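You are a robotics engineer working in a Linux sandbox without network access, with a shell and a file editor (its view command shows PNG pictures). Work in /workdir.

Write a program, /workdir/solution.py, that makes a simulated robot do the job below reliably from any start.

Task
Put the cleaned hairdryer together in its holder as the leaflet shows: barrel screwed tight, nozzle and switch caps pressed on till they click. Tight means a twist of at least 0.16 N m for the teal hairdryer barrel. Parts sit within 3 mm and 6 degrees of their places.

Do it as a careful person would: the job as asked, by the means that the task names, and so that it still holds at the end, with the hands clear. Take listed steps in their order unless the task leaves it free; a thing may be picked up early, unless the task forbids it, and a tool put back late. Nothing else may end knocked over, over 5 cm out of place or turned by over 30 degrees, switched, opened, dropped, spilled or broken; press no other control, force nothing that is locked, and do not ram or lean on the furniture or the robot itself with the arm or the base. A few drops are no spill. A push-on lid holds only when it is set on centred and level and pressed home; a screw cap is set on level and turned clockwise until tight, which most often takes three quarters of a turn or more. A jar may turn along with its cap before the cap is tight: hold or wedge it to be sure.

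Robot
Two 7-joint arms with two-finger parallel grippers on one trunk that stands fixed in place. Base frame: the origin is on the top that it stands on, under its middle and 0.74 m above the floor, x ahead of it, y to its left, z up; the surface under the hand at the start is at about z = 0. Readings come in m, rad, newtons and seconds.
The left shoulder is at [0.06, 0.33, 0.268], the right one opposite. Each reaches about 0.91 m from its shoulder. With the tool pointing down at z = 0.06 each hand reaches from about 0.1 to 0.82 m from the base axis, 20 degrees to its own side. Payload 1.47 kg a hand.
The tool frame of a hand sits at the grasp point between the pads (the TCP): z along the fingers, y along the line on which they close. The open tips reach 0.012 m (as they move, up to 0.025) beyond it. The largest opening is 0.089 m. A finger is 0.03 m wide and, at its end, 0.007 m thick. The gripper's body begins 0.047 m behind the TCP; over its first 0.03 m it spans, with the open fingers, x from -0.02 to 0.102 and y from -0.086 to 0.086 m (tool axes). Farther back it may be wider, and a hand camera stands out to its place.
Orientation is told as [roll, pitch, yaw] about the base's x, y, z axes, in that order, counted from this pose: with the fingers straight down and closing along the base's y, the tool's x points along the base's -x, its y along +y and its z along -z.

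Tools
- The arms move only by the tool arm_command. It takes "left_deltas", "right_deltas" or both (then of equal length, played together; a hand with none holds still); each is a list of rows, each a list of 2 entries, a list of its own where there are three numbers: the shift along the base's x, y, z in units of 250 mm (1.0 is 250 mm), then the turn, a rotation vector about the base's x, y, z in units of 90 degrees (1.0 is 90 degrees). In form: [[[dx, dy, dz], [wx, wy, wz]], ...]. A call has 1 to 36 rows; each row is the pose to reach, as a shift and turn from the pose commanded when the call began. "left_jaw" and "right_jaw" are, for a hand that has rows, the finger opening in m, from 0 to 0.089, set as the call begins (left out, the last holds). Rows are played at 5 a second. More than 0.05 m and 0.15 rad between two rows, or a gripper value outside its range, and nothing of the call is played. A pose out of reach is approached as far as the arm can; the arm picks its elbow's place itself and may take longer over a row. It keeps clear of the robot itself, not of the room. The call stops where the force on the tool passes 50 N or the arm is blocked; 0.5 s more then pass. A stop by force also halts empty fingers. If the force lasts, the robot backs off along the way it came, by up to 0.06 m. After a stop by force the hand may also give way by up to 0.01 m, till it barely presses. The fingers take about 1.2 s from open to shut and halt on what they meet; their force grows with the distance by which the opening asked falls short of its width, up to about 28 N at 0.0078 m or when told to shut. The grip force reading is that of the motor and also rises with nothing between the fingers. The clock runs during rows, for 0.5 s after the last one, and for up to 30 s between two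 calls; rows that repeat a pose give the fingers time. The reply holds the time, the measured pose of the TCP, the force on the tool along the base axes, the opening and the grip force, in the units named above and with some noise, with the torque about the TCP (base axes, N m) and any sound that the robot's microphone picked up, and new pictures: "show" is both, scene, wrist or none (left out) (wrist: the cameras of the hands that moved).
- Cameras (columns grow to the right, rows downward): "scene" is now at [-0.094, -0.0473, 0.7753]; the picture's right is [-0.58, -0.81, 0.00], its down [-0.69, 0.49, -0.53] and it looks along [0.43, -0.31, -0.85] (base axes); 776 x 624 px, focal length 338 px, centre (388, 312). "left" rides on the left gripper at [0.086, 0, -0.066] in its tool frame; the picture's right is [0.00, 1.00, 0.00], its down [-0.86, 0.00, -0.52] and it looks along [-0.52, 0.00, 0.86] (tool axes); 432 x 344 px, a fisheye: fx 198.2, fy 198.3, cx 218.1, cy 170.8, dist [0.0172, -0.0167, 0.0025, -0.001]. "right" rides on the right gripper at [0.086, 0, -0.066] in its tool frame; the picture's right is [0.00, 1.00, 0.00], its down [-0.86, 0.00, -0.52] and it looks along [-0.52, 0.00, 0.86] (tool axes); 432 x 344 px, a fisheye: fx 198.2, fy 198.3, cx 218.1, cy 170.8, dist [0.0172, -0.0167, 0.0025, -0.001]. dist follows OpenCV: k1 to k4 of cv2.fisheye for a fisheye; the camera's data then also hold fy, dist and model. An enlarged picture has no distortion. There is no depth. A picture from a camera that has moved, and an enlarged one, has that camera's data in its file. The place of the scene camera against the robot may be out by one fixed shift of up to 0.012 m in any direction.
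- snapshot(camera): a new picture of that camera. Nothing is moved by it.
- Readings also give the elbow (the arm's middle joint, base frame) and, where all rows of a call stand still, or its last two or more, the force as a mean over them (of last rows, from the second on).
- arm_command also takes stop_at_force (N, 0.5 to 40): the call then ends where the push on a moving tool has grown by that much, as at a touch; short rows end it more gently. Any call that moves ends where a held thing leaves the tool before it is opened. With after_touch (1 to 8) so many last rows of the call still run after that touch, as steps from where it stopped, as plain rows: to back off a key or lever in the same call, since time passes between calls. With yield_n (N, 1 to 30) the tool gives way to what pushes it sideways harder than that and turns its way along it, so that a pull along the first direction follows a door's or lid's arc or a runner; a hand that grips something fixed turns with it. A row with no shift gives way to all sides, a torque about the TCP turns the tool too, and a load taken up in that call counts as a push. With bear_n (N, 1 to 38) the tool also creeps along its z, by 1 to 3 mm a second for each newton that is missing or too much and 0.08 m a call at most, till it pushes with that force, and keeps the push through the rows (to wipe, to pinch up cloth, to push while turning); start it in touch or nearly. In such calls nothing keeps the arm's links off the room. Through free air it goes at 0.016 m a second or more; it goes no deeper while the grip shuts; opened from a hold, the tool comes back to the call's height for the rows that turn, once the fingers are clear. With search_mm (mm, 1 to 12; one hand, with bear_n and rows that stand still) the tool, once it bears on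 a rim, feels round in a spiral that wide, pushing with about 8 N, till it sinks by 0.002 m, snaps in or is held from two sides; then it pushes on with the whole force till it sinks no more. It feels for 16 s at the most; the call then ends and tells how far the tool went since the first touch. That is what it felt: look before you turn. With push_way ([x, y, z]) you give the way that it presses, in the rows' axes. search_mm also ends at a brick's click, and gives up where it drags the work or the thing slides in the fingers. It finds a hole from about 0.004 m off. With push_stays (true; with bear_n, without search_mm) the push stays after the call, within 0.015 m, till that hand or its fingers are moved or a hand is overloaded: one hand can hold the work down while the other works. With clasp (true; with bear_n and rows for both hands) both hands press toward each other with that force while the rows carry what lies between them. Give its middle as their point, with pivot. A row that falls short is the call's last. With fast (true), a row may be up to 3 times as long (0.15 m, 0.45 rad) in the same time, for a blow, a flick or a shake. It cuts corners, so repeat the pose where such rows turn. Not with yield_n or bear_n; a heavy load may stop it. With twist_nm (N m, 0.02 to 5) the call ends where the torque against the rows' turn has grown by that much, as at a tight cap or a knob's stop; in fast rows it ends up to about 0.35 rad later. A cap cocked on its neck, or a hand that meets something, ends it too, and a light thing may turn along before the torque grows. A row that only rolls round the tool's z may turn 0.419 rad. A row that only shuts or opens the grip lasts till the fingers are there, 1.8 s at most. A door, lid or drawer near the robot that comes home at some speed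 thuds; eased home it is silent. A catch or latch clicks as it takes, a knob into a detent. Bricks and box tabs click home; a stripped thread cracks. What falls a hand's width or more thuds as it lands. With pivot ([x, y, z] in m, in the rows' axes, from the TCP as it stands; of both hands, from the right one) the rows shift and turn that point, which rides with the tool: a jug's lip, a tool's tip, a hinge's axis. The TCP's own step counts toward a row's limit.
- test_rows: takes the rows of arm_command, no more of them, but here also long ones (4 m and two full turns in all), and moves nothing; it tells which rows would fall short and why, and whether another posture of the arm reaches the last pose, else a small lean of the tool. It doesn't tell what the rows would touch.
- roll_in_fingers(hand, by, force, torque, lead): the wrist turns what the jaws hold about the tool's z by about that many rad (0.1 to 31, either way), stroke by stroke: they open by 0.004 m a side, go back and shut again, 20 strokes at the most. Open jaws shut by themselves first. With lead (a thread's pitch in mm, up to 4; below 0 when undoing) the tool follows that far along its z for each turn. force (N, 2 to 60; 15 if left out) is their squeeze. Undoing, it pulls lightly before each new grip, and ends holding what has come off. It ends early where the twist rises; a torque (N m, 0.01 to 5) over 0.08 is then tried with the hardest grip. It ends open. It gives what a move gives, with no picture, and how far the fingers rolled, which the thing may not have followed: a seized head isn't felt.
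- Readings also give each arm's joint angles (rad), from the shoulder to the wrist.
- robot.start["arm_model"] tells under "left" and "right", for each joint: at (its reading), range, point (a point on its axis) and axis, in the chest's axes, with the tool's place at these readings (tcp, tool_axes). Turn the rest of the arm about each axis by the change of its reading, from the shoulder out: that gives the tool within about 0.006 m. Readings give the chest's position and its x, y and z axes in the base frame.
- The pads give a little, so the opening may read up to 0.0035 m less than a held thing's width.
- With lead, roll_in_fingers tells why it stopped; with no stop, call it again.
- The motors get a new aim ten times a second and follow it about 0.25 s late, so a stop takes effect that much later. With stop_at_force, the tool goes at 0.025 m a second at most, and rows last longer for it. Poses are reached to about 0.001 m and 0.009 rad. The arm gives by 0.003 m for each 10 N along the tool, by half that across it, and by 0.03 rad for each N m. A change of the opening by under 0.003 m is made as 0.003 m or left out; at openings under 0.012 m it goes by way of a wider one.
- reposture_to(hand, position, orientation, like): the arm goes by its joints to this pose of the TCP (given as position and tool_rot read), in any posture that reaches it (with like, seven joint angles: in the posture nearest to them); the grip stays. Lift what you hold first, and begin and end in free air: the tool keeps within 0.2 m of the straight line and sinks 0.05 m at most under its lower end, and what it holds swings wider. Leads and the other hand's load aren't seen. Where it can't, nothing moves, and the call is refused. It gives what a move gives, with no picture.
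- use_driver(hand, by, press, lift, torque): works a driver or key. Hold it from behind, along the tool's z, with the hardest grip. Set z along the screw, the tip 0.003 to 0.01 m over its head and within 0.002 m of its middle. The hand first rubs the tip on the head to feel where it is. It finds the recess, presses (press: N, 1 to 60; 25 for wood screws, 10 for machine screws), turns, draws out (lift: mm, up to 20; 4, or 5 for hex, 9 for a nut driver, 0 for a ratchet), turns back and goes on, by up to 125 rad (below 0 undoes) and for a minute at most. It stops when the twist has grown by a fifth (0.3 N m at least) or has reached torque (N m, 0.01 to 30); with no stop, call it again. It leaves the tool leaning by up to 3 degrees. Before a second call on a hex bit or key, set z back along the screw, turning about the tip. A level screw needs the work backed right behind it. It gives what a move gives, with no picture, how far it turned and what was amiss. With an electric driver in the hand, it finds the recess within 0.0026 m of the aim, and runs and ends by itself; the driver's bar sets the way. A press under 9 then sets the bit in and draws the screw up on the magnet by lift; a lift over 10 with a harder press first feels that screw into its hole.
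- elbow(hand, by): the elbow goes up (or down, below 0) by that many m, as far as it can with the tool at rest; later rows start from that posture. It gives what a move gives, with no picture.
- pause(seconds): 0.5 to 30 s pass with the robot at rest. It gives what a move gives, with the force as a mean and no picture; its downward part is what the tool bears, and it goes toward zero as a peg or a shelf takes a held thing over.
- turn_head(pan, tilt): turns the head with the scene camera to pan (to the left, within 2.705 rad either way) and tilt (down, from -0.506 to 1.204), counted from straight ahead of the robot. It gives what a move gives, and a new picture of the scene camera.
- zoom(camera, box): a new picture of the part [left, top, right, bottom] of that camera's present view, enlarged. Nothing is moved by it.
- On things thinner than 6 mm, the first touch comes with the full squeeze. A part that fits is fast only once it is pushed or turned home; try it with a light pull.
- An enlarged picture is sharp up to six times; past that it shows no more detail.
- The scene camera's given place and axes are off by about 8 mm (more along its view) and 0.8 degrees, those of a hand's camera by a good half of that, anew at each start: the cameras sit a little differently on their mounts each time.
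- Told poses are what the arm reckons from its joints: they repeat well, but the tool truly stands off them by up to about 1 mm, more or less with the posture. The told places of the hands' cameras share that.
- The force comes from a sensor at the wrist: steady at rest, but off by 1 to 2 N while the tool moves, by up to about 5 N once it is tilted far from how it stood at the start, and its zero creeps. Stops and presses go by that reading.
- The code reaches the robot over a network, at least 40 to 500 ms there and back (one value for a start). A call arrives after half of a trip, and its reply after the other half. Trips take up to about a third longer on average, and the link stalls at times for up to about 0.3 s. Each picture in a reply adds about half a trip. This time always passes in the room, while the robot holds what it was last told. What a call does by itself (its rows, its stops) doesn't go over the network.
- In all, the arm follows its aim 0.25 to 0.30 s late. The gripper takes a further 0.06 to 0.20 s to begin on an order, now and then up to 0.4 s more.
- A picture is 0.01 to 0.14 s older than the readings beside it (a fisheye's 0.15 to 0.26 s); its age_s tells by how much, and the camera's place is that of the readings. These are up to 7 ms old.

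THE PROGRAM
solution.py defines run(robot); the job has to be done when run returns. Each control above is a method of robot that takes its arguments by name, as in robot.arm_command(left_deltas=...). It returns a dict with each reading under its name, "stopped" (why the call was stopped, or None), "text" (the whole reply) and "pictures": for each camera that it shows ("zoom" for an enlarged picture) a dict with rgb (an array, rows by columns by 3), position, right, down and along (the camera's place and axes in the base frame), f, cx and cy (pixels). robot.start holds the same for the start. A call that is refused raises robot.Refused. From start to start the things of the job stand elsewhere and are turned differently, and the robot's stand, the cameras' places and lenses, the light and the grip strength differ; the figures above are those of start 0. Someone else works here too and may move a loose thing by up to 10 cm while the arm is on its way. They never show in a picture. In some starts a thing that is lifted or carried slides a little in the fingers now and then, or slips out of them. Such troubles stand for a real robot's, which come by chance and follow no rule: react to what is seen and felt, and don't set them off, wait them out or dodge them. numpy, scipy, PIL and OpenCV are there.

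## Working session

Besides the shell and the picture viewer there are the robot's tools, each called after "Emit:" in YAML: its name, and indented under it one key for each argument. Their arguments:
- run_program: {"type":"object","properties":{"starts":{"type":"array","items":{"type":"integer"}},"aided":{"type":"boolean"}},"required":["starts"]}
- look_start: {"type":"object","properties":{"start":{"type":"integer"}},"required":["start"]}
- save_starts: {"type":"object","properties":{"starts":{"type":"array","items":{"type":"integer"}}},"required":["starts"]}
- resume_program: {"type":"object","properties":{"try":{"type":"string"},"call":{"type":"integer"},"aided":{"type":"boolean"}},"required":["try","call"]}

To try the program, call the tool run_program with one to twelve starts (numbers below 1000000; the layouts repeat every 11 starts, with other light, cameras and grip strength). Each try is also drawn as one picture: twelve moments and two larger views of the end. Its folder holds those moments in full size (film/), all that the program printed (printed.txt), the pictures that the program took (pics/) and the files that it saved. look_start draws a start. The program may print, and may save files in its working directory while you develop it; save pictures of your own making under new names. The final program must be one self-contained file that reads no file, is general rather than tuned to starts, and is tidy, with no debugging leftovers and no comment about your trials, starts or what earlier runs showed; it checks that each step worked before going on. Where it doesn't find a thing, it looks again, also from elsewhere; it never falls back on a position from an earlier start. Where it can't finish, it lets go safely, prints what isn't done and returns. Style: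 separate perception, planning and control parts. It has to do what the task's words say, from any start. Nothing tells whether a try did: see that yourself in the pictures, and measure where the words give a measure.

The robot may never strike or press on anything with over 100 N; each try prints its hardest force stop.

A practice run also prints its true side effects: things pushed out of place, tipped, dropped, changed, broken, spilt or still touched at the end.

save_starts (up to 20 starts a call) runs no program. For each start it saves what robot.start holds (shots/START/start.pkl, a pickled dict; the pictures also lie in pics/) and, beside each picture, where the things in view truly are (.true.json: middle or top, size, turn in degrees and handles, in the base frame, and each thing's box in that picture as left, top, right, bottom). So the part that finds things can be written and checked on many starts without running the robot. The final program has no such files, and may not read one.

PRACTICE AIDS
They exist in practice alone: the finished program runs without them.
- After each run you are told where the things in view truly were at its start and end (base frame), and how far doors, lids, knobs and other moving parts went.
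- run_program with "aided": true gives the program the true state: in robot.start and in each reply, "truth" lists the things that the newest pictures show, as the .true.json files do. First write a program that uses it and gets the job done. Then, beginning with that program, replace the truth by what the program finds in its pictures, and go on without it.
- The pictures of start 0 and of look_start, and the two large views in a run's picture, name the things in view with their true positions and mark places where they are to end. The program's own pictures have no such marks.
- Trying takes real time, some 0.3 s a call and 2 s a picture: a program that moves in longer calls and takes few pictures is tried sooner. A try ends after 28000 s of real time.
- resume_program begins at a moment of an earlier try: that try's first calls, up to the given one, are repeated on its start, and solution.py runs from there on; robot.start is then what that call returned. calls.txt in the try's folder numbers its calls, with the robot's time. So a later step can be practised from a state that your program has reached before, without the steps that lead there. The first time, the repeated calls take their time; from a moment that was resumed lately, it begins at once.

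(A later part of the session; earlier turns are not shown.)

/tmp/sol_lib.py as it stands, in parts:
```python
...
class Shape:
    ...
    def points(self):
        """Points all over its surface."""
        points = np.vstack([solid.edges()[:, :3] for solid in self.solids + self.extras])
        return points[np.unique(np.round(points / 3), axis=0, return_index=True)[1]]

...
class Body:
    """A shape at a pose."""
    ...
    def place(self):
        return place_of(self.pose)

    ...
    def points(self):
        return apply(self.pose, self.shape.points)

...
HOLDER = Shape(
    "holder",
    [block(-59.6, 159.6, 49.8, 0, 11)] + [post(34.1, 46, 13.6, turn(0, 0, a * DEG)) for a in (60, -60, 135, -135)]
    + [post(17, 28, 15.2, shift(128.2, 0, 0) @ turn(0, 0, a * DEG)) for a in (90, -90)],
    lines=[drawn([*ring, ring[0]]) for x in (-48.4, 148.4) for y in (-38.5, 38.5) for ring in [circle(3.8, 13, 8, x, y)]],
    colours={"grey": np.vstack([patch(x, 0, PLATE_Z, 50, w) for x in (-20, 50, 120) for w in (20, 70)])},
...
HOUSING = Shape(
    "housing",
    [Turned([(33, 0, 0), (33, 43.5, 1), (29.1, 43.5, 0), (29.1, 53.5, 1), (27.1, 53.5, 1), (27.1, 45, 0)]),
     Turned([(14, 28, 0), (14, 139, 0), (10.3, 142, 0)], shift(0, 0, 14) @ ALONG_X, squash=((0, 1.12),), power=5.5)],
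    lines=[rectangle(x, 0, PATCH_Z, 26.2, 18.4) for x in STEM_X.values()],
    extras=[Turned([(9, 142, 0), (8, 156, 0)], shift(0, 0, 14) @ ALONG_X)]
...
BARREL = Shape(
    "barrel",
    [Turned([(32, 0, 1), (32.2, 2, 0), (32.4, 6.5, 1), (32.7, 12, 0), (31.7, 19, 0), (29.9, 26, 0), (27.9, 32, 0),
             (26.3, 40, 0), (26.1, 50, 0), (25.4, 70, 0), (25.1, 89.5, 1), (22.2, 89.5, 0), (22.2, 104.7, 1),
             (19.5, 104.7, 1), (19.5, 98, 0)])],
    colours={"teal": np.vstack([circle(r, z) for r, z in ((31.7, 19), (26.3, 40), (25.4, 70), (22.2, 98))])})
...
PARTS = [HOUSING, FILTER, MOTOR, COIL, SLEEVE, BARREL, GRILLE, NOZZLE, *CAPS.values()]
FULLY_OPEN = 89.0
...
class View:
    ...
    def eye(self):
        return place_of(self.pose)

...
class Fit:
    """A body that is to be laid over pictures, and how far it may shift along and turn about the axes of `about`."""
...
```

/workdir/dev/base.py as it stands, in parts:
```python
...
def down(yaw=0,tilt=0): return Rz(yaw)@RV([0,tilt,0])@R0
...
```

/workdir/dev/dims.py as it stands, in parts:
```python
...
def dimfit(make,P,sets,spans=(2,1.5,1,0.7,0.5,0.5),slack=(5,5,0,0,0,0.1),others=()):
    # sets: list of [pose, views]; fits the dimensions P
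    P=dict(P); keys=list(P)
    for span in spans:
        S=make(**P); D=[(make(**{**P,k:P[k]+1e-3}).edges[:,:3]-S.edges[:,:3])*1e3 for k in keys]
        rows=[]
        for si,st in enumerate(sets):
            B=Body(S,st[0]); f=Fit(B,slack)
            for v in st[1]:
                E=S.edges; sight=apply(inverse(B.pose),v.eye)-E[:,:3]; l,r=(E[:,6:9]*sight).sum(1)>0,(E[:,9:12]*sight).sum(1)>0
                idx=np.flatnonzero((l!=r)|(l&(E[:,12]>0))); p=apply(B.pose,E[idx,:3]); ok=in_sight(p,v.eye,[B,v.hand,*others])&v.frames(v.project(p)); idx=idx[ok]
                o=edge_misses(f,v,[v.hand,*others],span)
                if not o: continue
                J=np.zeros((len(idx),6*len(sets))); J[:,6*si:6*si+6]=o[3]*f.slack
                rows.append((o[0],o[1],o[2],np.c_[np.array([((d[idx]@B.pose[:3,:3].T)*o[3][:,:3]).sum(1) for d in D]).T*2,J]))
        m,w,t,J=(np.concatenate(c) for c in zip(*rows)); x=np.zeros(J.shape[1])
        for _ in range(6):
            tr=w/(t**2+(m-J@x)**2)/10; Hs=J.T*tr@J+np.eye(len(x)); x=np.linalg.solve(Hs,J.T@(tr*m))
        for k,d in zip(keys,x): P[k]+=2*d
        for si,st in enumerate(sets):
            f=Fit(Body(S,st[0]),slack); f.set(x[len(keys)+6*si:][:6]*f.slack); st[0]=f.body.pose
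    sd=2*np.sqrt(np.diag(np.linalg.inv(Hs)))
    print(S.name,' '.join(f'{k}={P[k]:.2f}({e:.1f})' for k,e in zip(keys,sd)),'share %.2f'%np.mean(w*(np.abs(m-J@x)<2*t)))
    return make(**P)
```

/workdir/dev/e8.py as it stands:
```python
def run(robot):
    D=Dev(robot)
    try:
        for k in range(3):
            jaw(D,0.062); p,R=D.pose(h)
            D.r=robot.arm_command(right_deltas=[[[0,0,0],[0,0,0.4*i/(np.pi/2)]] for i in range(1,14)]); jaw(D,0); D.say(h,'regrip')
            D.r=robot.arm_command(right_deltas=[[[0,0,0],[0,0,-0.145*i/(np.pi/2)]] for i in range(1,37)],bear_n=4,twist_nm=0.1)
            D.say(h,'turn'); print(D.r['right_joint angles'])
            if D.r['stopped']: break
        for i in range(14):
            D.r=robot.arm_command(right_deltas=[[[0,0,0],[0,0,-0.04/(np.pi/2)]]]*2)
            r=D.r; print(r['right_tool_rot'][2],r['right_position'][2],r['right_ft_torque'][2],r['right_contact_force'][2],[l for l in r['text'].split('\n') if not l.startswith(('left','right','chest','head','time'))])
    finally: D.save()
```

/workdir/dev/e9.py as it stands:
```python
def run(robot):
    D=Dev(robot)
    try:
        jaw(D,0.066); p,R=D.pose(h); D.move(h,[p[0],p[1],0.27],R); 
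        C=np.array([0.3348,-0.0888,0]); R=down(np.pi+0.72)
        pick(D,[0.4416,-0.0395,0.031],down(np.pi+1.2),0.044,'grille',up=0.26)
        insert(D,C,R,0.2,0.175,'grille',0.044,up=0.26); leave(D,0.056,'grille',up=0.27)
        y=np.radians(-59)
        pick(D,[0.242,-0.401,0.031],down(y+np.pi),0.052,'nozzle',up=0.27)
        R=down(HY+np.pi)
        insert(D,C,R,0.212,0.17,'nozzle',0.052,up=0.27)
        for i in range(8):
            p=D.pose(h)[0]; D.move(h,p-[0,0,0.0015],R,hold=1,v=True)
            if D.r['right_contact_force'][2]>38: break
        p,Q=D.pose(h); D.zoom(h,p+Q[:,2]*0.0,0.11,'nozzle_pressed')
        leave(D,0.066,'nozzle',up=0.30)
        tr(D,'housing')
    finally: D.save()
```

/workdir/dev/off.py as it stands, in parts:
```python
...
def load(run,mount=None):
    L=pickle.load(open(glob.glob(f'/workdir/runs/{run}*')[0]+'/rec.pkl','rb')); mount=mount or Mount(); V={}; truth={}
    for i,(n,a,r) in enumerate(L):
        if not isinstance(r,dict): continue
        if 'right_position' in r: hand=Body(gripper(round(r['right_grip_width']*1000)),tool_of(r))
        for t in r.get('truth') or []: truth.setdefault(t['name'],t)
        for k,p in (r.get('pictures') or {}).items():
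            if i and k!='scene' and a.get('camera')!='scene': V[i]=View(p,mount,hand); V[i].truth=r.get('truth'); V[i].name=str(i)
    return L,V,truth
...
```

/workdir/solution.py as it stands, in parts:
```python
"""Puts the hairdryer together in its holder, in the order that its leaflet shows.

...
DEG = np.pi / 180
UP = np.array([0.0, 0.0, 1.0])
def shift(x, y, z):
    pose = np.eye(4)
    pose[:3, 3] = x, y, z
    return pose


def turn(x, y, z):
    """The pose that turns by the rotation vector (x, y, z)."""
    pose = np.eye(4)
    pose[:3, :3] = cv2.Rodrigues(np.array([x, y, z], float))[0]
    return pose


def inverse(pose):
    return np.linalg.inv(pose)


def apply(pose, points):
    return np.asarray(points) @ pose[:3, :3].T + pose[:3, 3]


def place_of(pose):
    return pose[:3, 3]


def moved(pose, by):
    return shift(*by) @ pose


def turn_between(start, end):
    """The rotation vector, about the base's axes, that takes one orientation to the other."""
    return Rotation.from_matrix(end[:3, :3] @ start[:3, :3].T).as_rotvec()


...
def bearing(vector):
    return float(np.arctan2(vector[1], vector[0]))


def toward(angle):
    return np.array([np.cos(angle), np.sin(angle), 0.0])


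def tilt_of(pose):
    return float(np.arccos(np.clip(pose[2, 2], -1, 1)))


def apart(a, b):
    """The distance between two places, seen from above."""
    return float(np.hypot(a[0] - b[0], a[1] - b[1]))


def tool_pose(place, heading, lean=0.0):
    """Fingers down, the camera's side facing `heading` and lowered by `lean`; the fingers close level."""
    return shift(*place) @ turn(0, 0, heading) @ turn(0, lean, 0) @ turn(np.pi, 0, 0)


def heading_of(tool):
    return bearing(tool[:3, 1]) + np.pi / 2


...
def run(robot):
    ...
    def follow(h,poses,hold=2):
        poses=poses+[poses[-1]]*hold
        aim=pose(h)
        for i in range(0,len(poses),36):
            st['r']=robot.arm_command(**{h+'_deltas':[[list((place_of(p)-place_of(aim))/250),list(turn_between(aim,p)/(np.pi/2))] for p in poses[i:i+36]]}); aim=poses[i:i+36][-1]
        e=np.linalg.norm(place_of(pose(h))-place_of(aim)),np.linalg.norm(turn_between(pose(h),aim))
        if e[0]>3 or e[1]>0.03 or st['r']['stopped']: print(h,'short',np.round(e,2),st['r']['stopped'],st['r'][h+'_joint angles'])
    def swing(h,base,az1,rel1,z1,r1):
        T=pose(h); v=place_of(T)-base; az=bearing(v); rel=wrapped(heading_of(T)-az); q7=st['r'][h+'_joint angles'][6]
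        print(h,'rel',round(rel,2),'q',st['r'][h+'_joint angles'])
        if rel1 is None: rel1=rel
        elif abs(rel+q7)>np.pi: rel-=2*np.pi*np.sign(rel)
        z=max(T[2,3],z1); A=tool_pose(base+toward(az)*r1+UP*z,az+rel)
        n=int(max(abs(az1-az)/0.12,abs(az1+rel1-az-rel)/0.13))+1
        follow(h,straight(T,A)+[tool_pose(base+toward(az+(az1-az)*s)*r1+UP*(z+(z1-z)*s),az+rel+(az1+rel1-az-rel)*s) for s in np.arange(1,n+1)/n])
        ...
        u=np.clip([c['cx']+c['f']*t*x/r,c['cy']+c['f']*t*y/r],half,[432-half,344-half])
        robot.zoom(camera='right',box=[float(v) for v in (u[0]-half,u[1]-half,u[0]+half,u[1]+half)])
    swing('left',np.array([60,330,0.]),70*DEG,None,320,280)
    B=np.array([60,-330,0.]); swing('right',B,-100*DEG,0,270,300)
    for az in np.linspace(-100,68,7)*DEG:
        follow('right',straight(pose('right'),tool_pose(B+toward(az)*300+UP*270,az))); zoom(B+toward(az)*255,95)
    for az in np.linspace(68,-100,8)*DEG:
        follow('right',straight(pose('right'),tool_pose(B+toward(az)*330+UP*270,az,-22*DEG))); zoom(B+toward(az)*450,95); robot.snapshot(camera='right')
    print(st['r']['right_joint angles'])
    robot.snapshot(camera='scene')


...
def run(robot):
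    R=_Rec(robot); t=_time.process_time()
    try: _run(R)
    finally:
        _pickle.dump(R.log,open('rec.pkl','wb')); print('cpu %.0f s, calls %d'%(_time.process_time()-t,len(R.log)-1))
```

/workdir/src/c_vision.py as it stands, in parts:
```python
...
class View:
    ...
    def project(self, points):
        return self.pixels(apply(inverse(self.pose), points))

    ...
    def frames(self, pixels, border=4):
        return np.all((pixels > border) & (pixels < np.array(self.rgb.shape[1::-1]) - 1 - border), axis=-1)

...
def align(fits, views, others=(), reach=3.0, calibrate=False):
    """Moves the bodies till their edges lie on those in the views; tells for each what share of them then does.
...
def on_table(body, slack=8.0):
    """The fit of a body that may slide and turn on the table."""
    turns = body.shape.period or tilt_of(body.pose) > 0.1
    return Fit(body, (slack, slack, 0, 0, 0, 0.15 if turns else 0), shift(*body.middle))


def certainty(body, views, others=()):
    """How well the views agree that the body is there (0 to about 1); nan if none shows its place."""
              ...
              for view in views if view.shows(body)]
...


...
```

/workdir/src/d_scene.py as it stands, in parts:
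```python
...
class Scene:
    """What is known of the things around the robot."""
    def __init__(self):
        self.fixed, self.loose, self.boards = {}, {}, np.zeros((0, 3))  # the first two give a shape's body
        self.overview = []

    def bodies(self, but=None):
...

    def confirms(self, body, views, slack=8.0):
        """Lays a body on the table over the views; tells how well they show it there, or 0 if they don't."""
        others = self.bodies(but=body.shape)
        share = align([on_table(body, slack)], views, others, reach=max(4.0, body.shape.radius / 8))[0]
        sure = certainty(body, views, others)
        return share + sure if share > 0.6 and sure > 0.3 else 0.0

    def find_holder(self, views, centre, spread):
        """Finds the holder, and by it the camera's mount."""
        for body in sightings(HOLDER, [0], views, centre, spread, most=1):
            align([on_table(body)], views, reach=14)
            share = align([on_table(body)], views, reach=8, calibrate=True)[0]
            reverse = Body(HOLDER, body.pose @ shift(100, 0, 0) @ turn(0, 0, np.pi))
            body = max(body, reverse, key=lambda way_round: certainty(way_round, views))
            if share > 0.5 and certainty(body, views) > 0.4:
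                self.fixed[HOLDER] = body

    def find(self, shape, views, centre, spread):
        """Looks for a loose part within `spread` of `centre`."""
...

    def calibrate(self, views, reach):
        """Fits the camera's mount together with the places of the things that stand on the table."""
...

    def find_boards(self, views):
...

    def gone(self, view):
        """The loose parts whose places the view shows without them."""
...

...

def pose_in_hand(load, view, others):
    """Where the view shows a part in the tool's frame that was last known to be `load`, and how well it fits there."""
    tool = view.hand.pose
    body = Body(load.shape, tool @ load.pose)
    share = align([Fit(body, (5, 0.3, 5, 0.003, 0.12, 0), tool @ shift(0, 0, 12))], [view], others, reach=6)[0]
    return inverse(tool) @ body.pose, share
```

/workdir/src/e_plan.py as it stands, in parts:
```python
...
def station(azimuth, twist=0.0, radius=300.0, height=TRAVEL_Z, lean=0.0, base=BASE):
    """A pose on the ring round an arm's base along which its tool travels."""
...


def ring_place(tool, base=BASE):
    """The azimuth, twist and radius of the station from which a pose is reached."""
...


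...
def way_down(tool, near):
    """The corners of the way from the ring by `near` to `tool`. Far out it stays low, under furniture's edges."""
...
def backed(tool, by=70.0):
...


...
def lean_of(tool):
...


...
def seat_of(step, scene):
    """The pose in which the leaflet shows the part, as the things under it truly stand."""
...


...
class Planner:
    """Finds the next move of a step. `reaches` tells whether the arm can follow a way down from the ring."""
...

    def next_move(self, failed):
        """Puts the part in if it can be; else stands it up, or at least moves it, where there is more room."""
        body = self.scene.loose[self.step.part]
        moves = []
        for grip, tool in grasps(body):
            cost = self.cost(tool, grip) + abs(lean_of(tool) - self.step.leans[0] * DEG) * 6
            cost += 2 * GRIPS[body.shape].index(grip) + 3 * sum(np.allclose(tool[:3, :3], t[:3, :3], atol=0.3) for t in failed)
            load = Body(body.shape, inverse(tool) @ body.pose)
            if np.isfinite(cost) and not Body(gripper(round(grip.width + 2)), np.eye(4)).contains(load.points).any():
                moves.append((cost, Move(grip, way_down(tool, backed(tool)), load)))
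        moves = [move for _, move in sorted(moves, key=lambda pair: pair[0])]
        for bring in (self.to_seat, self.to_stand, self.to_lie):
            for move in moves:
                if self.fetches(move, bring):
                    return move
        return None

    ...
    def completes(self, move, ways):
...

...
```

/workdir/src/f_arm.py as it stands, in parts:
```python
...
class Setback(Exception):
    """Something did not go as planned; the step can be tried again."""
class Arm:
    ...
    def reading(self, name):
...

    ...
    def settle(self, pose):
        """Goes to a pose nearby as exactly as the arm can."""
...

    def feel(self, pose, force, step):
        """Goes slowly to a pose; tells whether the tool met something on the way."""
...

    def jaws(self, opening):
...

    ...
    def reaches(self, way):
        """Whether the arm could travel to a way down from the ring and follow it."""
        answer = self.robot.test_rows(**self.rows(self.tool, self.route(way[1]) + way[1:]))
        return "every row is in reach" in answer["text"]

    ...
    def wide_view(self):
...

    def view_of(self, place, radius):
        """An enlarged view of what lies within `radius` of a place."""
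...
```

```bash
cd /workdir && cat > src/g_job.py <<'EOF'
# ======================================================================================================================
# The job
# ======================================================================================================================

TRIES = 8  # moves of one part, those that only bring it within better reach included
TIGHT = 0.27  # N m: safely over the 0.16 that the task asks for
DOWN = [0, 0, -1]


class Failure(Exception):
    """The job can't go on."""


class Job:
    """Looks, picks and puts in, and checks after each of these that it worked."""

    def __init__(self, robot):
        self.arm, self.idle_arm, self.scene = Arm(robot, "right"), Arm(robot, "left"), Scene()
        self.way = None  # the way down from the ring that the tool is on
        self.move = None  # the move whose part is in the hand
        self.sight = None  # where the last picture showed that part in the tool's frame
        self.last_seen = {}  # the places of parts that have gone missing

    # Getting about

    def descend(self, way):
        """Travels to the top of a way down."""
        self.ascend()
        self.arm.go(self.arm.route(way[1]) + way[1:2])
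        self.way = way

    def ascend(self):
        """Goes back to the top of the way that the tool came down."""
        if self.way:
            _, above, near, _ = self.way
            if self.arm.tool[2, 3] < near[2, 3] - 1:
                self.arm.go([near], 12)
            self.arm.go([above], 30)
            self.way = None

    def clear_idle_arm(self):
        arm = self.idle_arm
        here = ring_place(arm.tool, arm.base)
        arm.go(swing((*here[:2], 280), (70 * DEG, here[1], 280), height=max(320, arm.tool[2, 3]), base=arm.base))

    # Looking

    def scan(self, azimuths, far):
        """Goes round the ring, and at each azimuth yields a view of the table: near the arm's base, or far from it."""
        self.ascend()
        for azimuth in np.clip(azimuths, *AZIMUTHS):
            pose = station(azimuth, radius=330, lean=-22 * DEG) if far else station(azimuth)
            route = self.arm.route(pose)
            self.arm.go((route if self.arm.tool[2, 3] < TRAVEL_Z - 20 else route[1:])[:-1] + [pose])
            yield self.arm.view_of(BASE + toward(azimuth) * (450 if far else 255), 190)

    def survey(self, offset=0.0):
        """Looks over the whole table for all that isn't found yet."""
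        scene, wide = self.scene, []
        views = list(self.scan(np.linspace(*AZIMUTHS, 7) + offset, far=False))
        for view in self.scan(np.linspace(*AZIMUTHS[::-1], 8) + offset, far=True):
            views.append(view)
            wide.append(self.arm.wide_view())
        table = (BASE + (200, 0, 0), 520)
        if HOLDER not in scene.fixed:
            scene.find_holder(views, *table)
        if HOLDER in scene.fixed:
            first = not scene.overview
            for part in sorted(PARTS, key=lambda shape: shape not in (HOUSING, BARREL)):
                if part not in scene.loose and part not in scene.fixed:
                    if scene.find(part, views, *table) and first and part in (HOUSING, BARREL):
                        scene.calibrate(views, reach=5)
            if first:
                scene.calibrate(views, reach=3)
                scene.find_boards(wide)
            scene.overview = views

    def search_near(self, part, place):
        """Looks for a part around a place, from three sides."""
        azimuths = bearing(place - BASE) + np.array([-20, 0, 20]) * DEG
        radius = apart(place, BASE)
        views = [view for far in (False, True) if (radius > 270 if far else radius < 450) for view in self.scan(azimuths, far)]
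        return self.scene.find(part, views, place, 180)

    def locate(self, part):
        """Makes sure that the part's place is known."""
        if part in self.last_seen and part not in self.scene.loose:
            self.search_near(part, self.last_seen[part])
        for offset in (10 * DEG, -7 * DEG):
            if part not in self.scene.loose:
                self.survey(offset)
        if part not in self.scene.loose:
            raise Failure(f"the {part.name} is nowhere to be seen")

    def lose(self, part, place):
        self.scene.loose.pop(part, None)
        self.last_seen[part] = place

    def check_surroundings(self, body):
        """From above a part, checks that it and its neighbours are still where they were."""
        way, changed = self.way, []
        for old in self.scene.gone(self.arm.view_of(body.middle, 200)):
            self.lose(old.shape, old.middle)
            if self.search_near(old.shape, old.middle) and apart(self.scene.loose[old.shape].middle, old.middle) < 5:
                self.scene.loose[old.shape] = old
            else:
                changed.append(old.shape.name)
        if changed:
            raise Setback(f"moved from its place: {', '.join(changed)}")
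        if self.way is None:
            self.descend(way)

    def view_of_load(self):
        load = self.move.load
        return self.arm.view_of(apply(self.arm.tool @ load.pose, load.shape.middle), load.shape.radius + 12)

    def check_load(self):
        """Looks whether the part has slid in the fingers, and by how much."""
        load = self.move.load
        sight, share = pose_in_hand(Body(load.shape, self.sight), self.view_of_load(), self.scene.bodies())
        slide = sight @ inverse(self.sight)
        slid = np.linalg.norm(apply(slide, load.points) - load.points, axis=1).max()
        if share < 0.45:
            raise Setback(f"the {load.shape.name} no longer sits in the fingers as it did")
        if slid > 1.2:
            print(f"The {load.shape.name} has slid by {slid:.1f} mm in the fingers.")
            load.pose, self.sight = slide @ load.pose, sight

    # Handling

    def pick(self, move):
        arm, scene, part = self.arm, self.scene, move.load.shape
        body = scene.loose[part]
        self.ascend()
        arm.jaws(move.grip.opening)
        self.descend(move.fetch)
        self.check_surroundings(body)
        arm.go([move.fetch[2]], 25)
        views, expected = [arm.view_of(body.middle, part.radius + 15)], body.middle
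        if not scene.confirms(body, views):
            self.lose(part, expected)
            raise Setback(f"the {part.name} is not where it was")
        if apart(body.middle, expected) > 5:
            raise Setback(f"the {part.name} has shifted")
        tool = body.pose @ inverse(move.load.pose)
        self.way = way_down(tool, backed(tool))
        arm.settle(backed(tool))
        if arm.feel(backed(tool, 1), force=5, step=5):
            raise Setback(f"the fingers met something on their way to the {part.name}")
        arm.settle(tool)
        arm.jaws(0)
        if not -4 < arm.opening - move.grip.width < 2:
            width = arm.opening
            arm.jaws(move.grip.opening)
            self.lose(part, body.middle)
            raise Setback(f"the fingers closed to {width:.0f} mm, not on the {part.name}")
        self.move = move
        del scene.loose[part]
        views.append(self.view_of_load())
        align([on_table(body, 2)], views, scene.bodies(), reach=2)
        held = inverse(arm.tool) @ body.pose
        move.load.pose = moved(held, (0, -apply(held, move.grip.point)[1], 0))
        self.sight = pose_in_hand(move.load, views[-1], scene.bodies())[0]

    def bring(self, goal):
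        """Carries the part to the end of its way but for the last descent; gives the tool's pose at the goal."""
        way = self.move.bring
        if self.way is not way:
            self.descend(way)
        self.arm.go([way[2]], 25)
        self.check_load()
        return goal @ inverse(self.move.load.pose)

    def load_pose(self):
        return self.arm.tool @ self.move.load.pose

    def release(self):
        """Lets go of the part and draws back; gives the part as it was left."""
        body = Body(self.move.load.shape, self.load_pose())
        self.arm.jaws(self.move.grip.opening)
        self.move = None
        self.arm.go([moved(self.arm.tool, UP * 25)], 6)
        return body

    def set_down(self, goal):
        tool = self.bring(goal)
        self.arm.settle(moved(tool, UP * 10))
        touched = self.arm.feel(moved(tool, UP * -10), force=4, step=2)
        if not touched or self.load_pose()[2, 3] > goal[2, 3] + 8:
            raise Setback("the part did not come down on the table")
        body = self.release()
        body.pose = moved(goal, (body.place - place_of(goal)) * (1, 1, 0))
        self.scene.loose[body.shape] = body

    def put_in(self, step, goal):
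        """Lowers the part till it rests on what is under it, feeling for the way in where it catches on a rim."""
        arm = self.arm
        for _ in range(3):
            tool = self.bring(goal)
            arm.settle(moved(tool, UP * (step.entry - step.seat + 4)))
            arm.feel(moved(tool, UP * -4), force=6, step=2.5)
            for _ in range(3):
                gap = self.load_pose()[2, 3] - step.seat - step.touch
                if gap < 2.5:
                    return
                print(f"The {step.part.name} has caught {gap:.1f} mm too high.")
                arm.follow([arm.tool] * 5, bear_n=8, search_mm=3, push_way=DOWN)
                if self.load_pose()[2, 3] - step.seat - step.touch > gap - 1.5:
                    break
            arm.go([moved(arm.tool, UP * (self.way[2][2, 3] - arm.tool[2, 3]))], 8)
        raise Setback(f"the {step.part.name} does not go in")

    def press_home(self, step):
        """Presses harder and harder till the part clicks."""
        arm = self.arm
        for force in (10, 16, 22, 28, 33, 38):
            if "snap" in arm.heard:
                break
            arm.follow([arm.tool] * 6, bear_n=force, push_way=DOWN)
        if "snap" not in arm.heard:
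            arm.feel(moved(arm.tool, UP * -30), force=40, step=1.0)
        if "snap" not in arm.heard:
            raise Setback(f"the {step.part.name} did not click")
        print(f"The {step.part.name} has clicked home.")

    def screw_tight(self, axis):
        """Turns the barrel clockwise about the axis, stroke by stroke, and then little by little till it is tight."""
        arm, opening = self.arm, self.move.grip.opening

        def turned(angle):
            return shift(*axis) @ turn(0, 0, -angle) @ shift(*-axis) @ arm.tool

        def regrip():
            arm.jaws(opening)
            arm.follow([turned(-angle) for angle in np.arange(0.13, arm.wrist_turn + MOST_TWIST, 0.13)] or [arm.tool])
            arm.settle(tool_pose((*axis[:2], arm.tool[2, 3]), heading_of(arm.tool)))
            zero = arm.reading("ft_torque")[2]
            arm.jaws(0)
            self.move.load.pose = inverse(arm.tool) @ shift(*axis[:2], self.load_pose()[2, 3])
            return zero

        for _ in range(8):
            stroke = np.arange(0.145, min(MOST_TWIST - arm.wrist_turn, 5.3), 0.145)
            snug = arm.follow([turned(angle) for angle in stroke] or [arm.tool], bear_n=4, twist_nm=0.1)
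            zero = regrip()
            for _ in range(25 if snug else 0):
                arm.follow([turned(0.04)] * 2)
                twist = arm.reading("ft_torque")[2] - zero
                if twist >= TIGHT:
                    print(f"The barrel is tight at {twist:.2f} N m.")
                    return
        raise Setback("the barrel does not get tight")

    def inspect(self, step, body):
        """Looks at a part that was put in, from several sides; tells whether it sits in its place."""
        arm, scene, part = self.arm, self.scene, step.part
        seat = seat_of(step, scene)
        height = max(130, 45 + max(other.points[:, 2].max() for other in (body, *scene.fixed.values())))
        twist = np.clip(ring_place(self.way[-1])[1], -1.7, 1.7)
        twists = np.array([-2.4, -0.8, 0.8, 2.4]) if part is HOUSING else twist + np.array([-0.8, 0.8])
        poses = [tool_pose((*seat[:2, 3], height), bearing(place_of(seat) - BASE) + twist) for twist in twists]
        arm.go([moved(arm.tool, UP * (height - arm.tool[2, 3]))], 25)
        self.way, views = None, []
        arm.jaws(FULLY_OPEN)
        for pose in poses if ring_place(arm.tool)[1] < twists.mean() else poses[::-1]:
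            halfway = bearing(place_of(seat) - BASE) + (ring_place(arm.tool)[1] + ring_place(pose)[1]) / 2
            arm.go([tool_pose(place_of(pose), halfway), pose])
            views.append(arm.view_of(body.middle, part.radius + 15))
        body.pose = shift(*body.place[:2], step.seat) @ turn(0, 0, bearing(body.pose[:3, 0]))
        others = scene.bodies()
        if part is HOUSING:
            align([on_table(body, 2), on_table(scene.fixed[HOLDER], 2)], views, scene.loose.values(), calibrate=True)
        free = Body(part, body.pose)
        share = align([Fit(free, (3, 3, 5, 0.04, 0.04, 0.08 * bool(part.period)))], views, others, reach=4)[0]
        align([on_table(body, 2)], views, others)
        off = np.linalg.norm(free.middle - apply(seat_of(step, scene), part.middle))
        print(f"The {part.name} sits {off:.1f} mm and {tilt_of(free.pose) / DEG:.1f} degrees off its place.", share, free.place - place_of(seat), body.place - place_of(seat))
        scene.fixed[part] = body

    def recover(self, step):
        """After a setback, sets down what is still in the hand, or notes where it was lost."""
        arm, move = self.arm, self.move
        if move:
            arm.jaws(0)
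            if arm.opening < move.grip.width - 5:
                self.lose(step.part, place_of(arm.tool) * (1, 1, 0))
                self.move = None
                arm.jaws(move.grip.opening)
                return
            self.ascend()
            planner = Planner(self.scene, step, arm.reaches)
            if not any(planner.completes(move, bring(move)) for bring in (planner.to_stand, planner.to_lie)):
                raise Failure(f"there is no room to set the {step.part.name} down")
            self.set_down(move.goal)

    def do(self, step):
        failed = []
        for _ in range(TRIES):
            move = None
            try:
                self.recover(step)
                self.ascend()
                self.locate(step.part)
                move = Planner(self.scene, step, self.arm.reaches).next_move(failed)
                if move is None:
                    raise Failure(f"the {step.part.name} can't be taken hold of where it is")
                goal = move.goal
                self.pick(move)
                if not move.seats:
                    self.set_down(goal)
                    continue
                self.arm.heard = ""
                self.put_in(step, goal)
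                if step.fastening == "snap":
                    self.press_home(step)
                if step.fastening == "screw":
                    self.screw_tight(place_of(goal))
                self.inspect(step, self.release())
                return
            except Setback as setback:
                print(f"Setback: {setback}.")
                failed += move.fetch[-1:] if move else []
        raise Failure(f"the {step.part.name} did not get into its place in {TRIES} moves")

    def run(self):
        self.clear_idle_arm()
        for offset in (0, 10 * DEG, -7 * DEG):
            if HOLDER not in self.scene.fixed:
                self.survey(offset)
        if HOLDER not in self.scene.fixed:
            raise Failure("the holder is nowhere to be seen")
        for step in STEPS:
            self.do(step)

    def withdraw(self):
        self.ascend()
        self.arm.go(self.arm.route(station(-90 * DEG)))


def run(robot):
    job = Job(robot)
    try:
        job.run()
        print("The hairdryer is put together.")
    except (Failure, Setback, robot.Refused) as trouble:
        print(f"Stopped: {trouble}. Not done: {', '.join(s.part.name for s in STEPS if s.part not in job.scene.fixed)}.")
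    job.withdraw()
EOF
cat > dev/rec.py <<'EOF'


# ---- dev recorder
import pickle as _pickle, time as _time, traceback as _tb
np.set_printoptions(precision=2,suppress=True,linewidth=200)
_LOG=[]; _N=[0]; _print=print
def _note(*a): _LOG.append('%d '%_N[0]+' '.join(str(x) for x in a))
def print(*a):
    _note('##',*a)
    if not str(a[0]).startswith('The') or 'slid' in a[0] or 'caught' in a[0] or 'together' in a[0]: _print(*a)
class _Rec:
    def __init__(s,robot): s._r=robot; s.start=robot.start; s.Refused=robot.Refused; s.log=[('start',{},robot.start)]
    def __getattr__(s,n):
        f=getattr(s._r,n)
        def call(**k):
            try: r=f(**k)
            except s.Refused as e:
                s.log.append((n,k,str(e))); _N[0]+=1; _note('REFUSED',e); raise
            s.log.append((n,k,r)); _N[0]+=1
            if n=='test_rows' and 'every row' not in r['text']: _note('test:',r['text'][:300].replace('\n',' | '))
            if n=='arm_command':
                x=[l for l in r['text'].split('\n') if not l.startswith(('left','right','chest','head ','time'))]
                o={a:b for a,b in k.items() if 'deltas' not in a}
                if x or o: _note('  cmd',o,np.array(r['right_position'])*1000,'F',r['right_contact_force'],'T',r['right_ft_torque'],'w',r['right_grip_width'],'q7',r['right_joint angles'][6],x)
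            return r
        return call
def _wrap(owner,name,say):
    f=owner[name] if isinstance(owner,dict) else getattr(owner,name)
    def g(*a,**k):
        r=f(*a,**k); say(r,*a,**k); return r
    if isinstance(owner,dict): owner[name]=g
    else: setattr(owner,name,g)
def _p(T): return '%s h%.0f l%.0f tw%.0f'%(place_of(T).round(),heading_of(T)/DEG,lean_of(T)/DEG,ring_place(T)[1]/DEG)
_wrap(Scene,'confirms',lambda r,s,b,v,*a,**k: (len(v)==1 or r) and _note('confirms',b.shape.name,b.middle,'tilt %.0f'%(tilt_of(b.pose)/DEG),'merit %.2f c %.2f'%(r,certainty(b,v,s.bodies(but=b.shape)))))
_wrap(Scene,'find',lambda r,s,p,*a: r or _note('NOT FOUND',p.name))
_wrap(Scene,'gone',lambda r,s,v,*a: _note('overview',[(b.shape.name,round(certainty(b,[v],s.bodies(but=b.shape)),2)) for b in s.loose.values() if v.frames(v.project(b.middle),20)]))
_wrap(Scene,'calibrate',lambda r,s,v,**k: _note('mount',place_of(v[0].mount.error),turn_between(np.eye(4),v[0].mount.error)*1000))
_wrap(Job,'inspect',lambda r,s,st,*a: st.part is HOUSING and _note('mount',place_of(s.arm.mount.error),turn_between(np.eye(4),s.arm.mount.error)*1000))
_wrap(Planner,'next_move',lambda m,s,*a: _note('PLAN',s.step.part.name,m and (_p(m.fetch[-1]),'->',_p(m.bring[-1]),m.seats),'cpu %.0f'%_time.process_time()))
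_wrap(globals(),'pose_in_hand',lambda r,load,*a: _note('in hand',load.shape.name,'share %.2f'%r[1],'at',apply(r[0],load.shape.middle),'change',apply(r[0],load.shape.middle)-load.middle,turn_between(load.pose,r[0])/DEG))
_run=run
def run(robot):
    R=_Rec(robot); t=_time.process_time()
    try: _run(R)
    except Exception:
        _note(_tb.format_exc()); _print(_tb.format_exc()[-600:])
    finally:
        if not hasattr(robot,'replay'): _pickle.dump(R.log,open('rec.pkl','wb'))
        open('dev.txt','w').write('\n'.join(_LOG)+'\n'); _print('cpu %.0f s, calls %d'%(_time.process_time()-t,len(R.log)-1))
EOF
cat > dev/build.sh <<'EOF'
#!/bin/bash
cd /workdir
if [ "$1" = clean ]; then cat src/[a-z]_*.py > solution.py; else cat src/[a-z]_*.py dev/rec.py > solution.py; fi
python3 -m py_compile solution.py && wc -l solution.py
EOF
chmod +x dev/build.sh; dev/build.sh
```

```text
1594 solution.py
```

Emit:
run_program:
  starts: [12]
  aided: true

```text
start 12: the program ran to its end; ended at 364 s after 189 calls; force stops 0; side effects: none; picture: runs/018_start12/film.png
truly, at the start (base frame, m): teal hairdryer housing middle [0.184, -0.118, 0.027], turned 84.0 degrees; white lint filter middle [0.183, 0.034, 0.011], turned 46.0 degrees; hairdryer fan motor middle [0.09, 0.05, 0.033], turned -105.0 degrees; copper heater coil middle [0.428, 0.091, 0.034], turned -71.0 degrees; beige mica sleeve middle [0.442, -0.237, 0.046], turned -10.0 degrees; steel front grille middle [0.442, -0.04, 0.008], turned 113.0 degrees; teal hairdryer barrel middle [0.36, -0.339, 0.028], turned 168.0 degrees; black hairdryer nozzle middle [0.242, -0.401, 0.031], turned -59.0 degrees; red switch cap middle [0.274, 0.1, 0.007], turned -94.0 degrees; blue switch cap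 middle [0.321, 0.15, 0.007], turned 134.0 degrees; leaflet middle [0.586, -0.097, 0.133], turned -90.0 degrees; empty tissue box middle [0.71, -0.1, 0.441], turned 94.0 degrees; snake plant middle [0.7, -0.47, 0.575], turned 90.0 degrees; pink gift box lid flap middle [0.315, 0.223, 0.002], turned to 0.0 degrees (shut 90.0, open 0.0); desk bell middle [0.7, 0.25, 0.428], turned 90.0 degrees; desk bell button middle [0.7, 0.25, 0.463], slid to -0.0 (shut 0.0, open 0.006)
truly, at the end (base frame, m): teal hairdryer housing middle [0.335, -0.152, 0.039], turned -89.0 degrees; white lint filter middle [0.164, -0.583, 0.011], turned -102.0 degrees; hairdryer fan motor middle [0.09, 0.05, 0.033], turned -105.0 degrees; copper heater coil middle [0.428, 0.091, 0.034], turned -71.0 degrees; beige mica sleeve middle [0.442, -0.237, 0.046], turned -10.0 degrees; steel front grille middle [0.442, -0.04, 0.008], turned 113.0 degrees; teal hairdryer barrel middle [0.36, -0.339, 0.028], turned 168.0 degrees; black hairdryer nozzle middle [0.242, -0.401, 0.031], turned -59.0 degrees; red switch cap middle [0.274, 0.1, 0.007], turned -94.0 degrees; blue switch cap middle [0.321, 0.15, 0.007], turned 134.0 degrees; pink gift box right side middle [0.199, 0.542, 0.002], turned to 0.0 degrees (shut 90.0, open 0.0); pink gift box right front ear middle [0.199, 0.654, 0.002], turned to -0.0 degrees (shut 90.0, open 0.0); pink gift box middle [0.315, 0.542, 0.002], turned -180.0 degrees; pink gift box front wall middle [0.315, 0.653, 0.002], turned to -0.0 degrees (shut 90.0, open 0.0); pink gift box wall top middle [0.315, 0.681, 0.002], turned to -0.0 degrees (shut 90.0, open 0.0); pink gift box inner wall middle [0.315, 0.708, 0.002], turned to -0.0 degrees (shut 90.0, open 0.0)
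truly, parts that move: pink gift box lid flap turns from 90 (shut) to 0 (open) degrees: 0 at the start, 0 to 0 on the way, 0 at the end; desk bell button slides from 0 (shut) to 6 (open) mm: -0 at the start, -0 to -0 on the way, -0 at the end; pink gift box right back ear turns from 90 (shut) to 0 (open) degrees: 0 at the start, 0 to 0 on the way, 0 at the end; pink gift box front wall turns from 90 (shut) to 0 (open) degrees: -0 at the start, -0 to -0 on the way, -0 at the end; pink gift box back wall turns from 90 (shut) to 0 (open) degrees: -0 at the start, -0 to -0 on the way, -0 at the end; pink gift box right lid wing turns from 90 (shut) to 0 (open) degrees: 0 at the start, 0 to 0 on the way, 0 at the end; pink gift box left side turns from 90 (shut) to 0 (open) degrees: 0 at the start, 0 to 0 on the way, 0 at the end; pink gift box right side turns from 90 (shut) to 0 (open) degrees: 0 at the start, 0 to 0 on the way, 0 at the end
Setback: the arm did not get where it was sent (stopped in row 5 (right hand): the held thing left the tool; the commanded pose is now the measured one).
Setback: the arm did not get where it was sent (stopped in row 4 (right hand): the held thing left the tool; the commanded pose is now the measured one).
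The housing has slid by 1.8 mm in the fingers.
Setback: the filter no longer sits in the fingers as it did.
Setback: the filter no longer sits in the fingers as it did.
Setback: the filter no longer sits in the fingers as it did.
Setback: the filter no longer sits in the fingers as it did.
Setback: the filter no longer sits in the fingers as it did.
Setback: the filter no longer sits in the fingers as it did.
Setback: the filter no longer sits in the fingers as it did.
Setback: the arm did not get where it was sent (stopped in row 5 (right hand): the held thing left the tool; the commanded pose is now the measured one).
Stopped: the filter did not get into its place in 8 moves. Not done: filter, motor, coil, sleeve, barrel, grille, nozzle, red cap, blue cap.
cpu 64 s, calls 189
```

```bash
cd /workdir && cut -c1-250 runs/018_start12/dev.txt | head -90
```

```text
39 confirms housing [ 183.42 -116.38   26.75] tilt 0 merit 1.59 c 0.70
39 mount [-0.93 -0.26  2.23] [ 6.2  -3.17  0.15]
39 NOT FOUND barrel
39 confirms filter [182.02  35.51  10.45] tilt 0 merit 1.96 c 0.99
39 confirms filter [441.55 -36.37  10.45] tilt 0 merit 1.10 c 0.40
39 confirms motor [88.79 50.78 32.5 ] tilt 0 merit 1.71 c 0.79
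39 confirms coil [427.76  94.54  33.85] tilt 0 merit 1.39 c 0.50
39 confirms sleeve [ 442.7  -235.46   45.5 ] tilt 0 merit 1.90 c 0.93
39 confirms grille [442.27 -36.94   7.7 ] tilt 0 merit 1.62 c 0.72
39 confirms nozzle [ 243.46 -400.42   31.  ] tilt 0 merit 1.75 c 0.84
39 confirms red cap [272.94 102.02   6.9 ] tilt 0 merit 1.84 c 0.84
39 confirms red cap [583.57 -90.24   6.9 ] tilt 0 merit 1.08 c 0.41
39 confirms blue cap [319.3  152.93   6.9 ] tilt 0 merit 1.75 c 0.75
39 confirms blue cap [582.79 -55.25   6.9 ] tilt 0 merit 1.07 c 0.41
39 mount [-1.59 -1.39  2.18] [ 2.76 -1.75  0.41]
40 test: right hand would fall short: row 9, 10, 11, 12 (row 9: the arm would meet the robot's body; short by 0.026 m and 1.71 rad; another posture of the arm reaches the last pose)
41 test: right hand would fall short: row 10, 11, 12, 13 (row 10: the arm would meet the robot's body; short by 0.033 m and 1.92 rad; another posture of the arm reaches the last pose)
42 test: right hand would fall short: row 10, 11, 12, 13 (row 10: the arm would meet the robot's body; short by 0.035 m and 1.972 rad; another posture of the arm reaches the last pose)
44 PLAN housing ('[ 178. -176.   47.] h70 l15 tw13', '->', '[334. -90.  59.] h255 l15 tw-139', True) cpu 47
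45   cmd {'right_jaw': 0.082} [   2.7 -655.5  269.8] F [-1.0, 0.0, 0.6] T [0.06, -0.14, 0.07] w 0.0819 q7 0.349 []
47 overview [('housing', 0.62), ('motor', nan), ('nozzle', 0.77)]
49 confirms housing [ 182.39 -116.14   26.75] tilt 0 merit 1.71 c 0.80
53   cmd {'stop_at_force': 5} [ 177.3 -175.9   46.7] F [-0.5, -0.2, 0.7] T [0.06, -0.08, 0.04] w 0.0819 q7 -0.529 []
55   cmd {'right_jaw': 0.0} [ 177.4 -175.7   46.9] F [-0.4, 0.2, 1.3] T [0.0, -0.04, 0.0] w 0.066 q7 -0.524 []
56 in hand housing share 0.86 at [ 61.01 -16.43   3.64] change [ 0.41 -0.66 -0.97] [-0.05  0.42 -0.  ]
57   cmd {} [ 181.2 -162.6   98.6] F [-0.2, 0.1, 0.7] T [0.04, -0.05, 0.02] w 0.0068 q7 -0.546 ['stopped in row 5 (right hand): the held thing left the tool; the commanded pose is now the measured one']
57 ## Setback: the arm did not get where it was sent (stopped in row 5 (right hand): the held thing left the tool; the commanded pose is now the measured one).
58   cmd {'right_jaw': 0.0} [ 181.1 -162.7   98.2] F [-0.5, 0.0, 0.6] T [0.04, -0.09, 0.03] w 0.0 q7 -0.548 []
59   cmd {'right_jaw': 0.082} [ 181.1 -162.7   98.1] F [-0.3, 0.1, 0.5] T [0.02, -0.06, 0.02] w 0.0825 q7 -0.548 []
67 confirms housing [ 183.02 -113.17   26.75] tilt 0 merit 1.63 c 0.72
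69 PLAN housing ('[ 182. -120.   30.] h83 l-0 tw24', '->', '[ 335. -143.   42.] h-90 l0 tw-124', True) cpu 50
70   cmd {'right_jaw': 0.048} [172.6 -51.8 270. ] F [-0.1, 0.0, 0.3] T [0.02, -0.02, 0.01] w 0.0485 q7 -0.443 []
72 overview [('filter', 1.01), ('motor', 0.88), ('sleeve', nan), ('housing', 0.63)]
74 confirms housing [ 181.95 -113.48   26.75] tilt 0 merit 1.72 c 0.84
76   cmd {'stop_at_force': 5} [ 181.7 -119.2   31.3] F [0.2, 0.1, 0.1] T [-0.01, 0.03, 0.02] w 0.0485 q7 -0.81 []
80   cmd {'right_jaw': 0.0} [ 181.6 -119.4   31.5] F [0.5, 0.3, 0.0] T [-0.02, 0.04, 0.01] w 0.032 q7 -0.803 []
81 in hand housing share 0.69 at [ 5.44 -0.28  3.13] change [-0.5  -0.24 -1.61] [-0.02  3.56  0.  ]
83   cmd {} [ 182.  -119.9  206.1] F [0.1, 0.4, 0.2] T [-0.04, 0.02, 0.01] w 0.0 q7 -0.789 ['stopped in row 4 (right hand): the held thing left the tool; the commanded pose is now the measured one']
83 ## Setback: the arm did not get where it was sent (stopped in row 4 (right hand): the held thing left the tool; the commanded pose is now the measured one).
84   cmd {'right_jaw': 0.0} [ 182.  -120.1  205.7] F [0.4, 0.2, 0.3] T [-0.03, 0.05, 0.01] w 0.0 q7 -0.789 []
85   cmd {'right_jaw': 0.048} [ 182.  -120.1  206.6] F [0.2, 0.2, 0.0] T [-0.03, 0.02, 0.01] w 0.0485 q7 -0.789 []
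92 confirms housing [ 191.06 -124.51   26.75] tilt 0 merit 1.66 c 0.74
94 PLAN housing ('[ 191. -131.   30.] h267 l-0 tw-150', '->', '[ 335. -143.   42.] h90 l0 tw56', True) cpu 54
95   cmd {'right_jaw': 0.048} [172.2 -51.9 270.7] F [0.1, 0.2, 0.1] T [-0.02, 0.01, 0.01] w 0.0485 q7 -0.419 []
97 overview [('filter', 0.78), ('motor', nan), ('coil', 0.41), ('grille', 0.57), ('red cap', 0.54), ('housing', 0.51)]
99 confirms housing [ 192.79 -125.99   26.75] tilt 0 merit 1.93 c 0.95
103   cmd {'stop_at_force': 5} [ 192.5 -132.1   32. ] F [0.2, 0.1, 0.0] T [-0.01, 0.02, 0.01] w 0.0485 q7 2.204 []
107   cmd {'right_jaw': 0.0} [ 192.5 -132.1   30.1] F [0.6, 0.2, -0.2] T [0.04, 0.04, 0.0] w 0.032 q7 2.227 []
108 in hand housing share 0.61 at [-6.66 -0.42  2.19] change [-0.5  -0.43 -1.17] [-0.04 -0.11 -0.  ]
113 in hand housing share 0.75 at [-6.87 -0.7   1.84] change [-0.21 -0.27 -0.35] [-0.02  0.82 -0.  ]
113 ## The housing has slid by 1.8 mm in the fingers.
117   cmd {'stop_at_force': 6} [ 335.3 -143.3   42.2] F [-0.2, -0.2, -1.5] T [0.04, -0.04, 0.01] w 0.032 q7 -0.927 ["stopped in row 14 (right hand): the force on the tool changed by as much as was asked; the commanded pose now lies on the row's line,
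118   cmd {'right_jaw': 0.048} [ 335.3 -143.3   42.2] F [0.2, -0.1, 0.1] T [0.02, 0.01, 0.01] w 0.0485 q7 -0.927 []
121   cmd {'right_jaw': 0.089} [ 335.9 -143.5  129.6] F [0.3, 0.2, 0.1] T [-0.02, 0.04, 0.01] w 0.0884 q7 -0.827 []
129 ## The housing sits 0.6 mm and 0.3 degrees off its place. 0.9280661251956801 [ 0.85 -2.71  0.08] [ 0.62 -2.79  0.  ]
129 mount [ 0.21 -1.75  2.86] [-0.79 -2.79  5.82]
131 PLAN filter ('[182.  35.  35.] h75 l-0 tw7', '->', '[ 301. -555.   35.] h-45 l-0 tw-2', False) cpu 62
132   cmd {'right_jaw': 0.019} [335.2 -88.9 129.6] F [0.3, 0.1, 0.0] T [0.01, 0.03, 0.01] w 0.0192 q7 2.417 []
134 overview [('filter', 0.8), ('motor', 0.64), ('red cap', 0.63), ('blue cap', 0.32)]
136 confirms filter [184.11  34.3   10.45] tilt 0 merit 1.99 c 1.01
138   cmd {'stop_at_force': 5} [184.   33.9  36.5] F [0.5, 0.1, 0.4] T [0.0, 0.07, 0.01] w 0.0192 q7 -0.119 []
142   cmd {'right_jaw': 0.0} [184.5  33.8  35.3] F [-0.2, 0.0, -0.3] T [0.01, -0.05, 0.02] w 0.0128 q7 -0.12 []
143 in hand filter share 0.84 at [ 0.52 -0.04 24.62] change [ 0.2  -0.04 -0.24] [ 0.    0.28 -0.  ]
148 in hand filter share 0.45 at [ 0.58 -0.12 26.52] change [ 0.06 -0.07  1.9 ] [ 0.01  5.26 -0.  ]
148 ## Setback: the filter no longer sits in the fingers as it did.
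149   cmd {'right_jaw': 0.0} [ 301.3 -554.8   75.1] F [0.2, 0.2, -0.2] T [-0.01, 0.0, 0.02] w 0.0128 q7 0.684 []
154 in hand filter share 0.41 at [ 0.36 -0.1  26.63] change [-0.16 -0.05  2.02] [ 0.02  5.62 -0.  ]
154 ## Setback: the filter no longer sits in the fingers as it did.
155   cmd {'right_jaw': 0.0} [ 124.9 -570.    75.9] F [0.5, 0.2, -0.7] T [-0.02, 0.05, 0.01] w 0.0128 q7 0.829 []
160 in hand filter share 0.40 at [ 0.52 -0.06 25.88] change [ 0.   -0.02  1.26] [ 0.01  5.05 -0.  ]
160 ## Setback: the filter no longer sits in the fingers as it did.
161   cmd {'right_jaw': 0.0} [ 124.3 -570.5   75.3] F [0.2, 0.0, 0.1] T [0.01, -0.01, 0.02] w 0.0128 q7 0.826 []
166 in hand filter share 0.40 at [ 0.98  0.06 25.57] change [0.46 0.1  0.95] [ 0.   6.5 -0. ]
166 ## Setback: the filter no longer sits in the fingers as it did.
167   cmd {'right_jaw': 0.0} [ 125.1 -570.1   75.7] F [0.2, 0.1, -0.4] T [0.0, 0.01, 0.02] w 0.0128 q7 0.836 []
172 in hand filter share 0.39 at [ 0.21 -0.15 26.35] change [-0.31 -0.1   1.73] [ 0.01  4.79 -0.  ]
172 ## Setback: the filter no longer sits in the fingers as it did.
173   cmd {'right_jaw': 0.0} [ 124.7 -570.9   75. ] F [-0.1, -0.1, -0.1] T [0.02, -0.04, 0.02] w 0.0128 q7 0.822 []
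178 in hand filter share 0.44 at [ 0.47 -0.03 27.15] change [-0.05  0.01  2.53] [-0.01  2.09  0.  ]
178 ## Setback: the filter no longer sits in the fingers as it did.
179   cmd {'right_jaw': 0.0} [ 124.9 -570.8   75.4] F [0.0, 0.5, -0.4] T [-0.06, -0.03, 0.02] w 0.0128 q7 0.82 []
184 in hand filter share 0.42 at [ 0.74 -0.03 26.01] change [0.22 0.01 1.4 ] [ 0.01  5.66 -0.  ]
184 ## Setback: the filter no longer sits in the fingers as it did.
185   cmd {'right_jaw': 0.0} [ 124.6 -570.3   75.8] F [0.1, 0.3, -0.3] T [-0.04, -0.02, 0.02] w 0.0128 q7 0.824 []
188   cmd {} [ 124.5 -571.5  269.7] F [0.1, -0.1, -0.3] T [0.03, -0.02, 0.01] w 0.0 q7 0.761 ['heard: thud', 'stopped in row 5 (right hand): the held thing left the tool; the commanded pose is now the measured one']
188 ## Setback: the arm did not get where it was sent (stopped in row 5 (right hand): the held thing left the tool; the commanded pose is now the measured one).
188 ## Stopped: the filter did not get into its place in 8 moves. Not done: filter, motor, coil, sleeve, barrel, grille, nozzle, red cap, blue cap.
```

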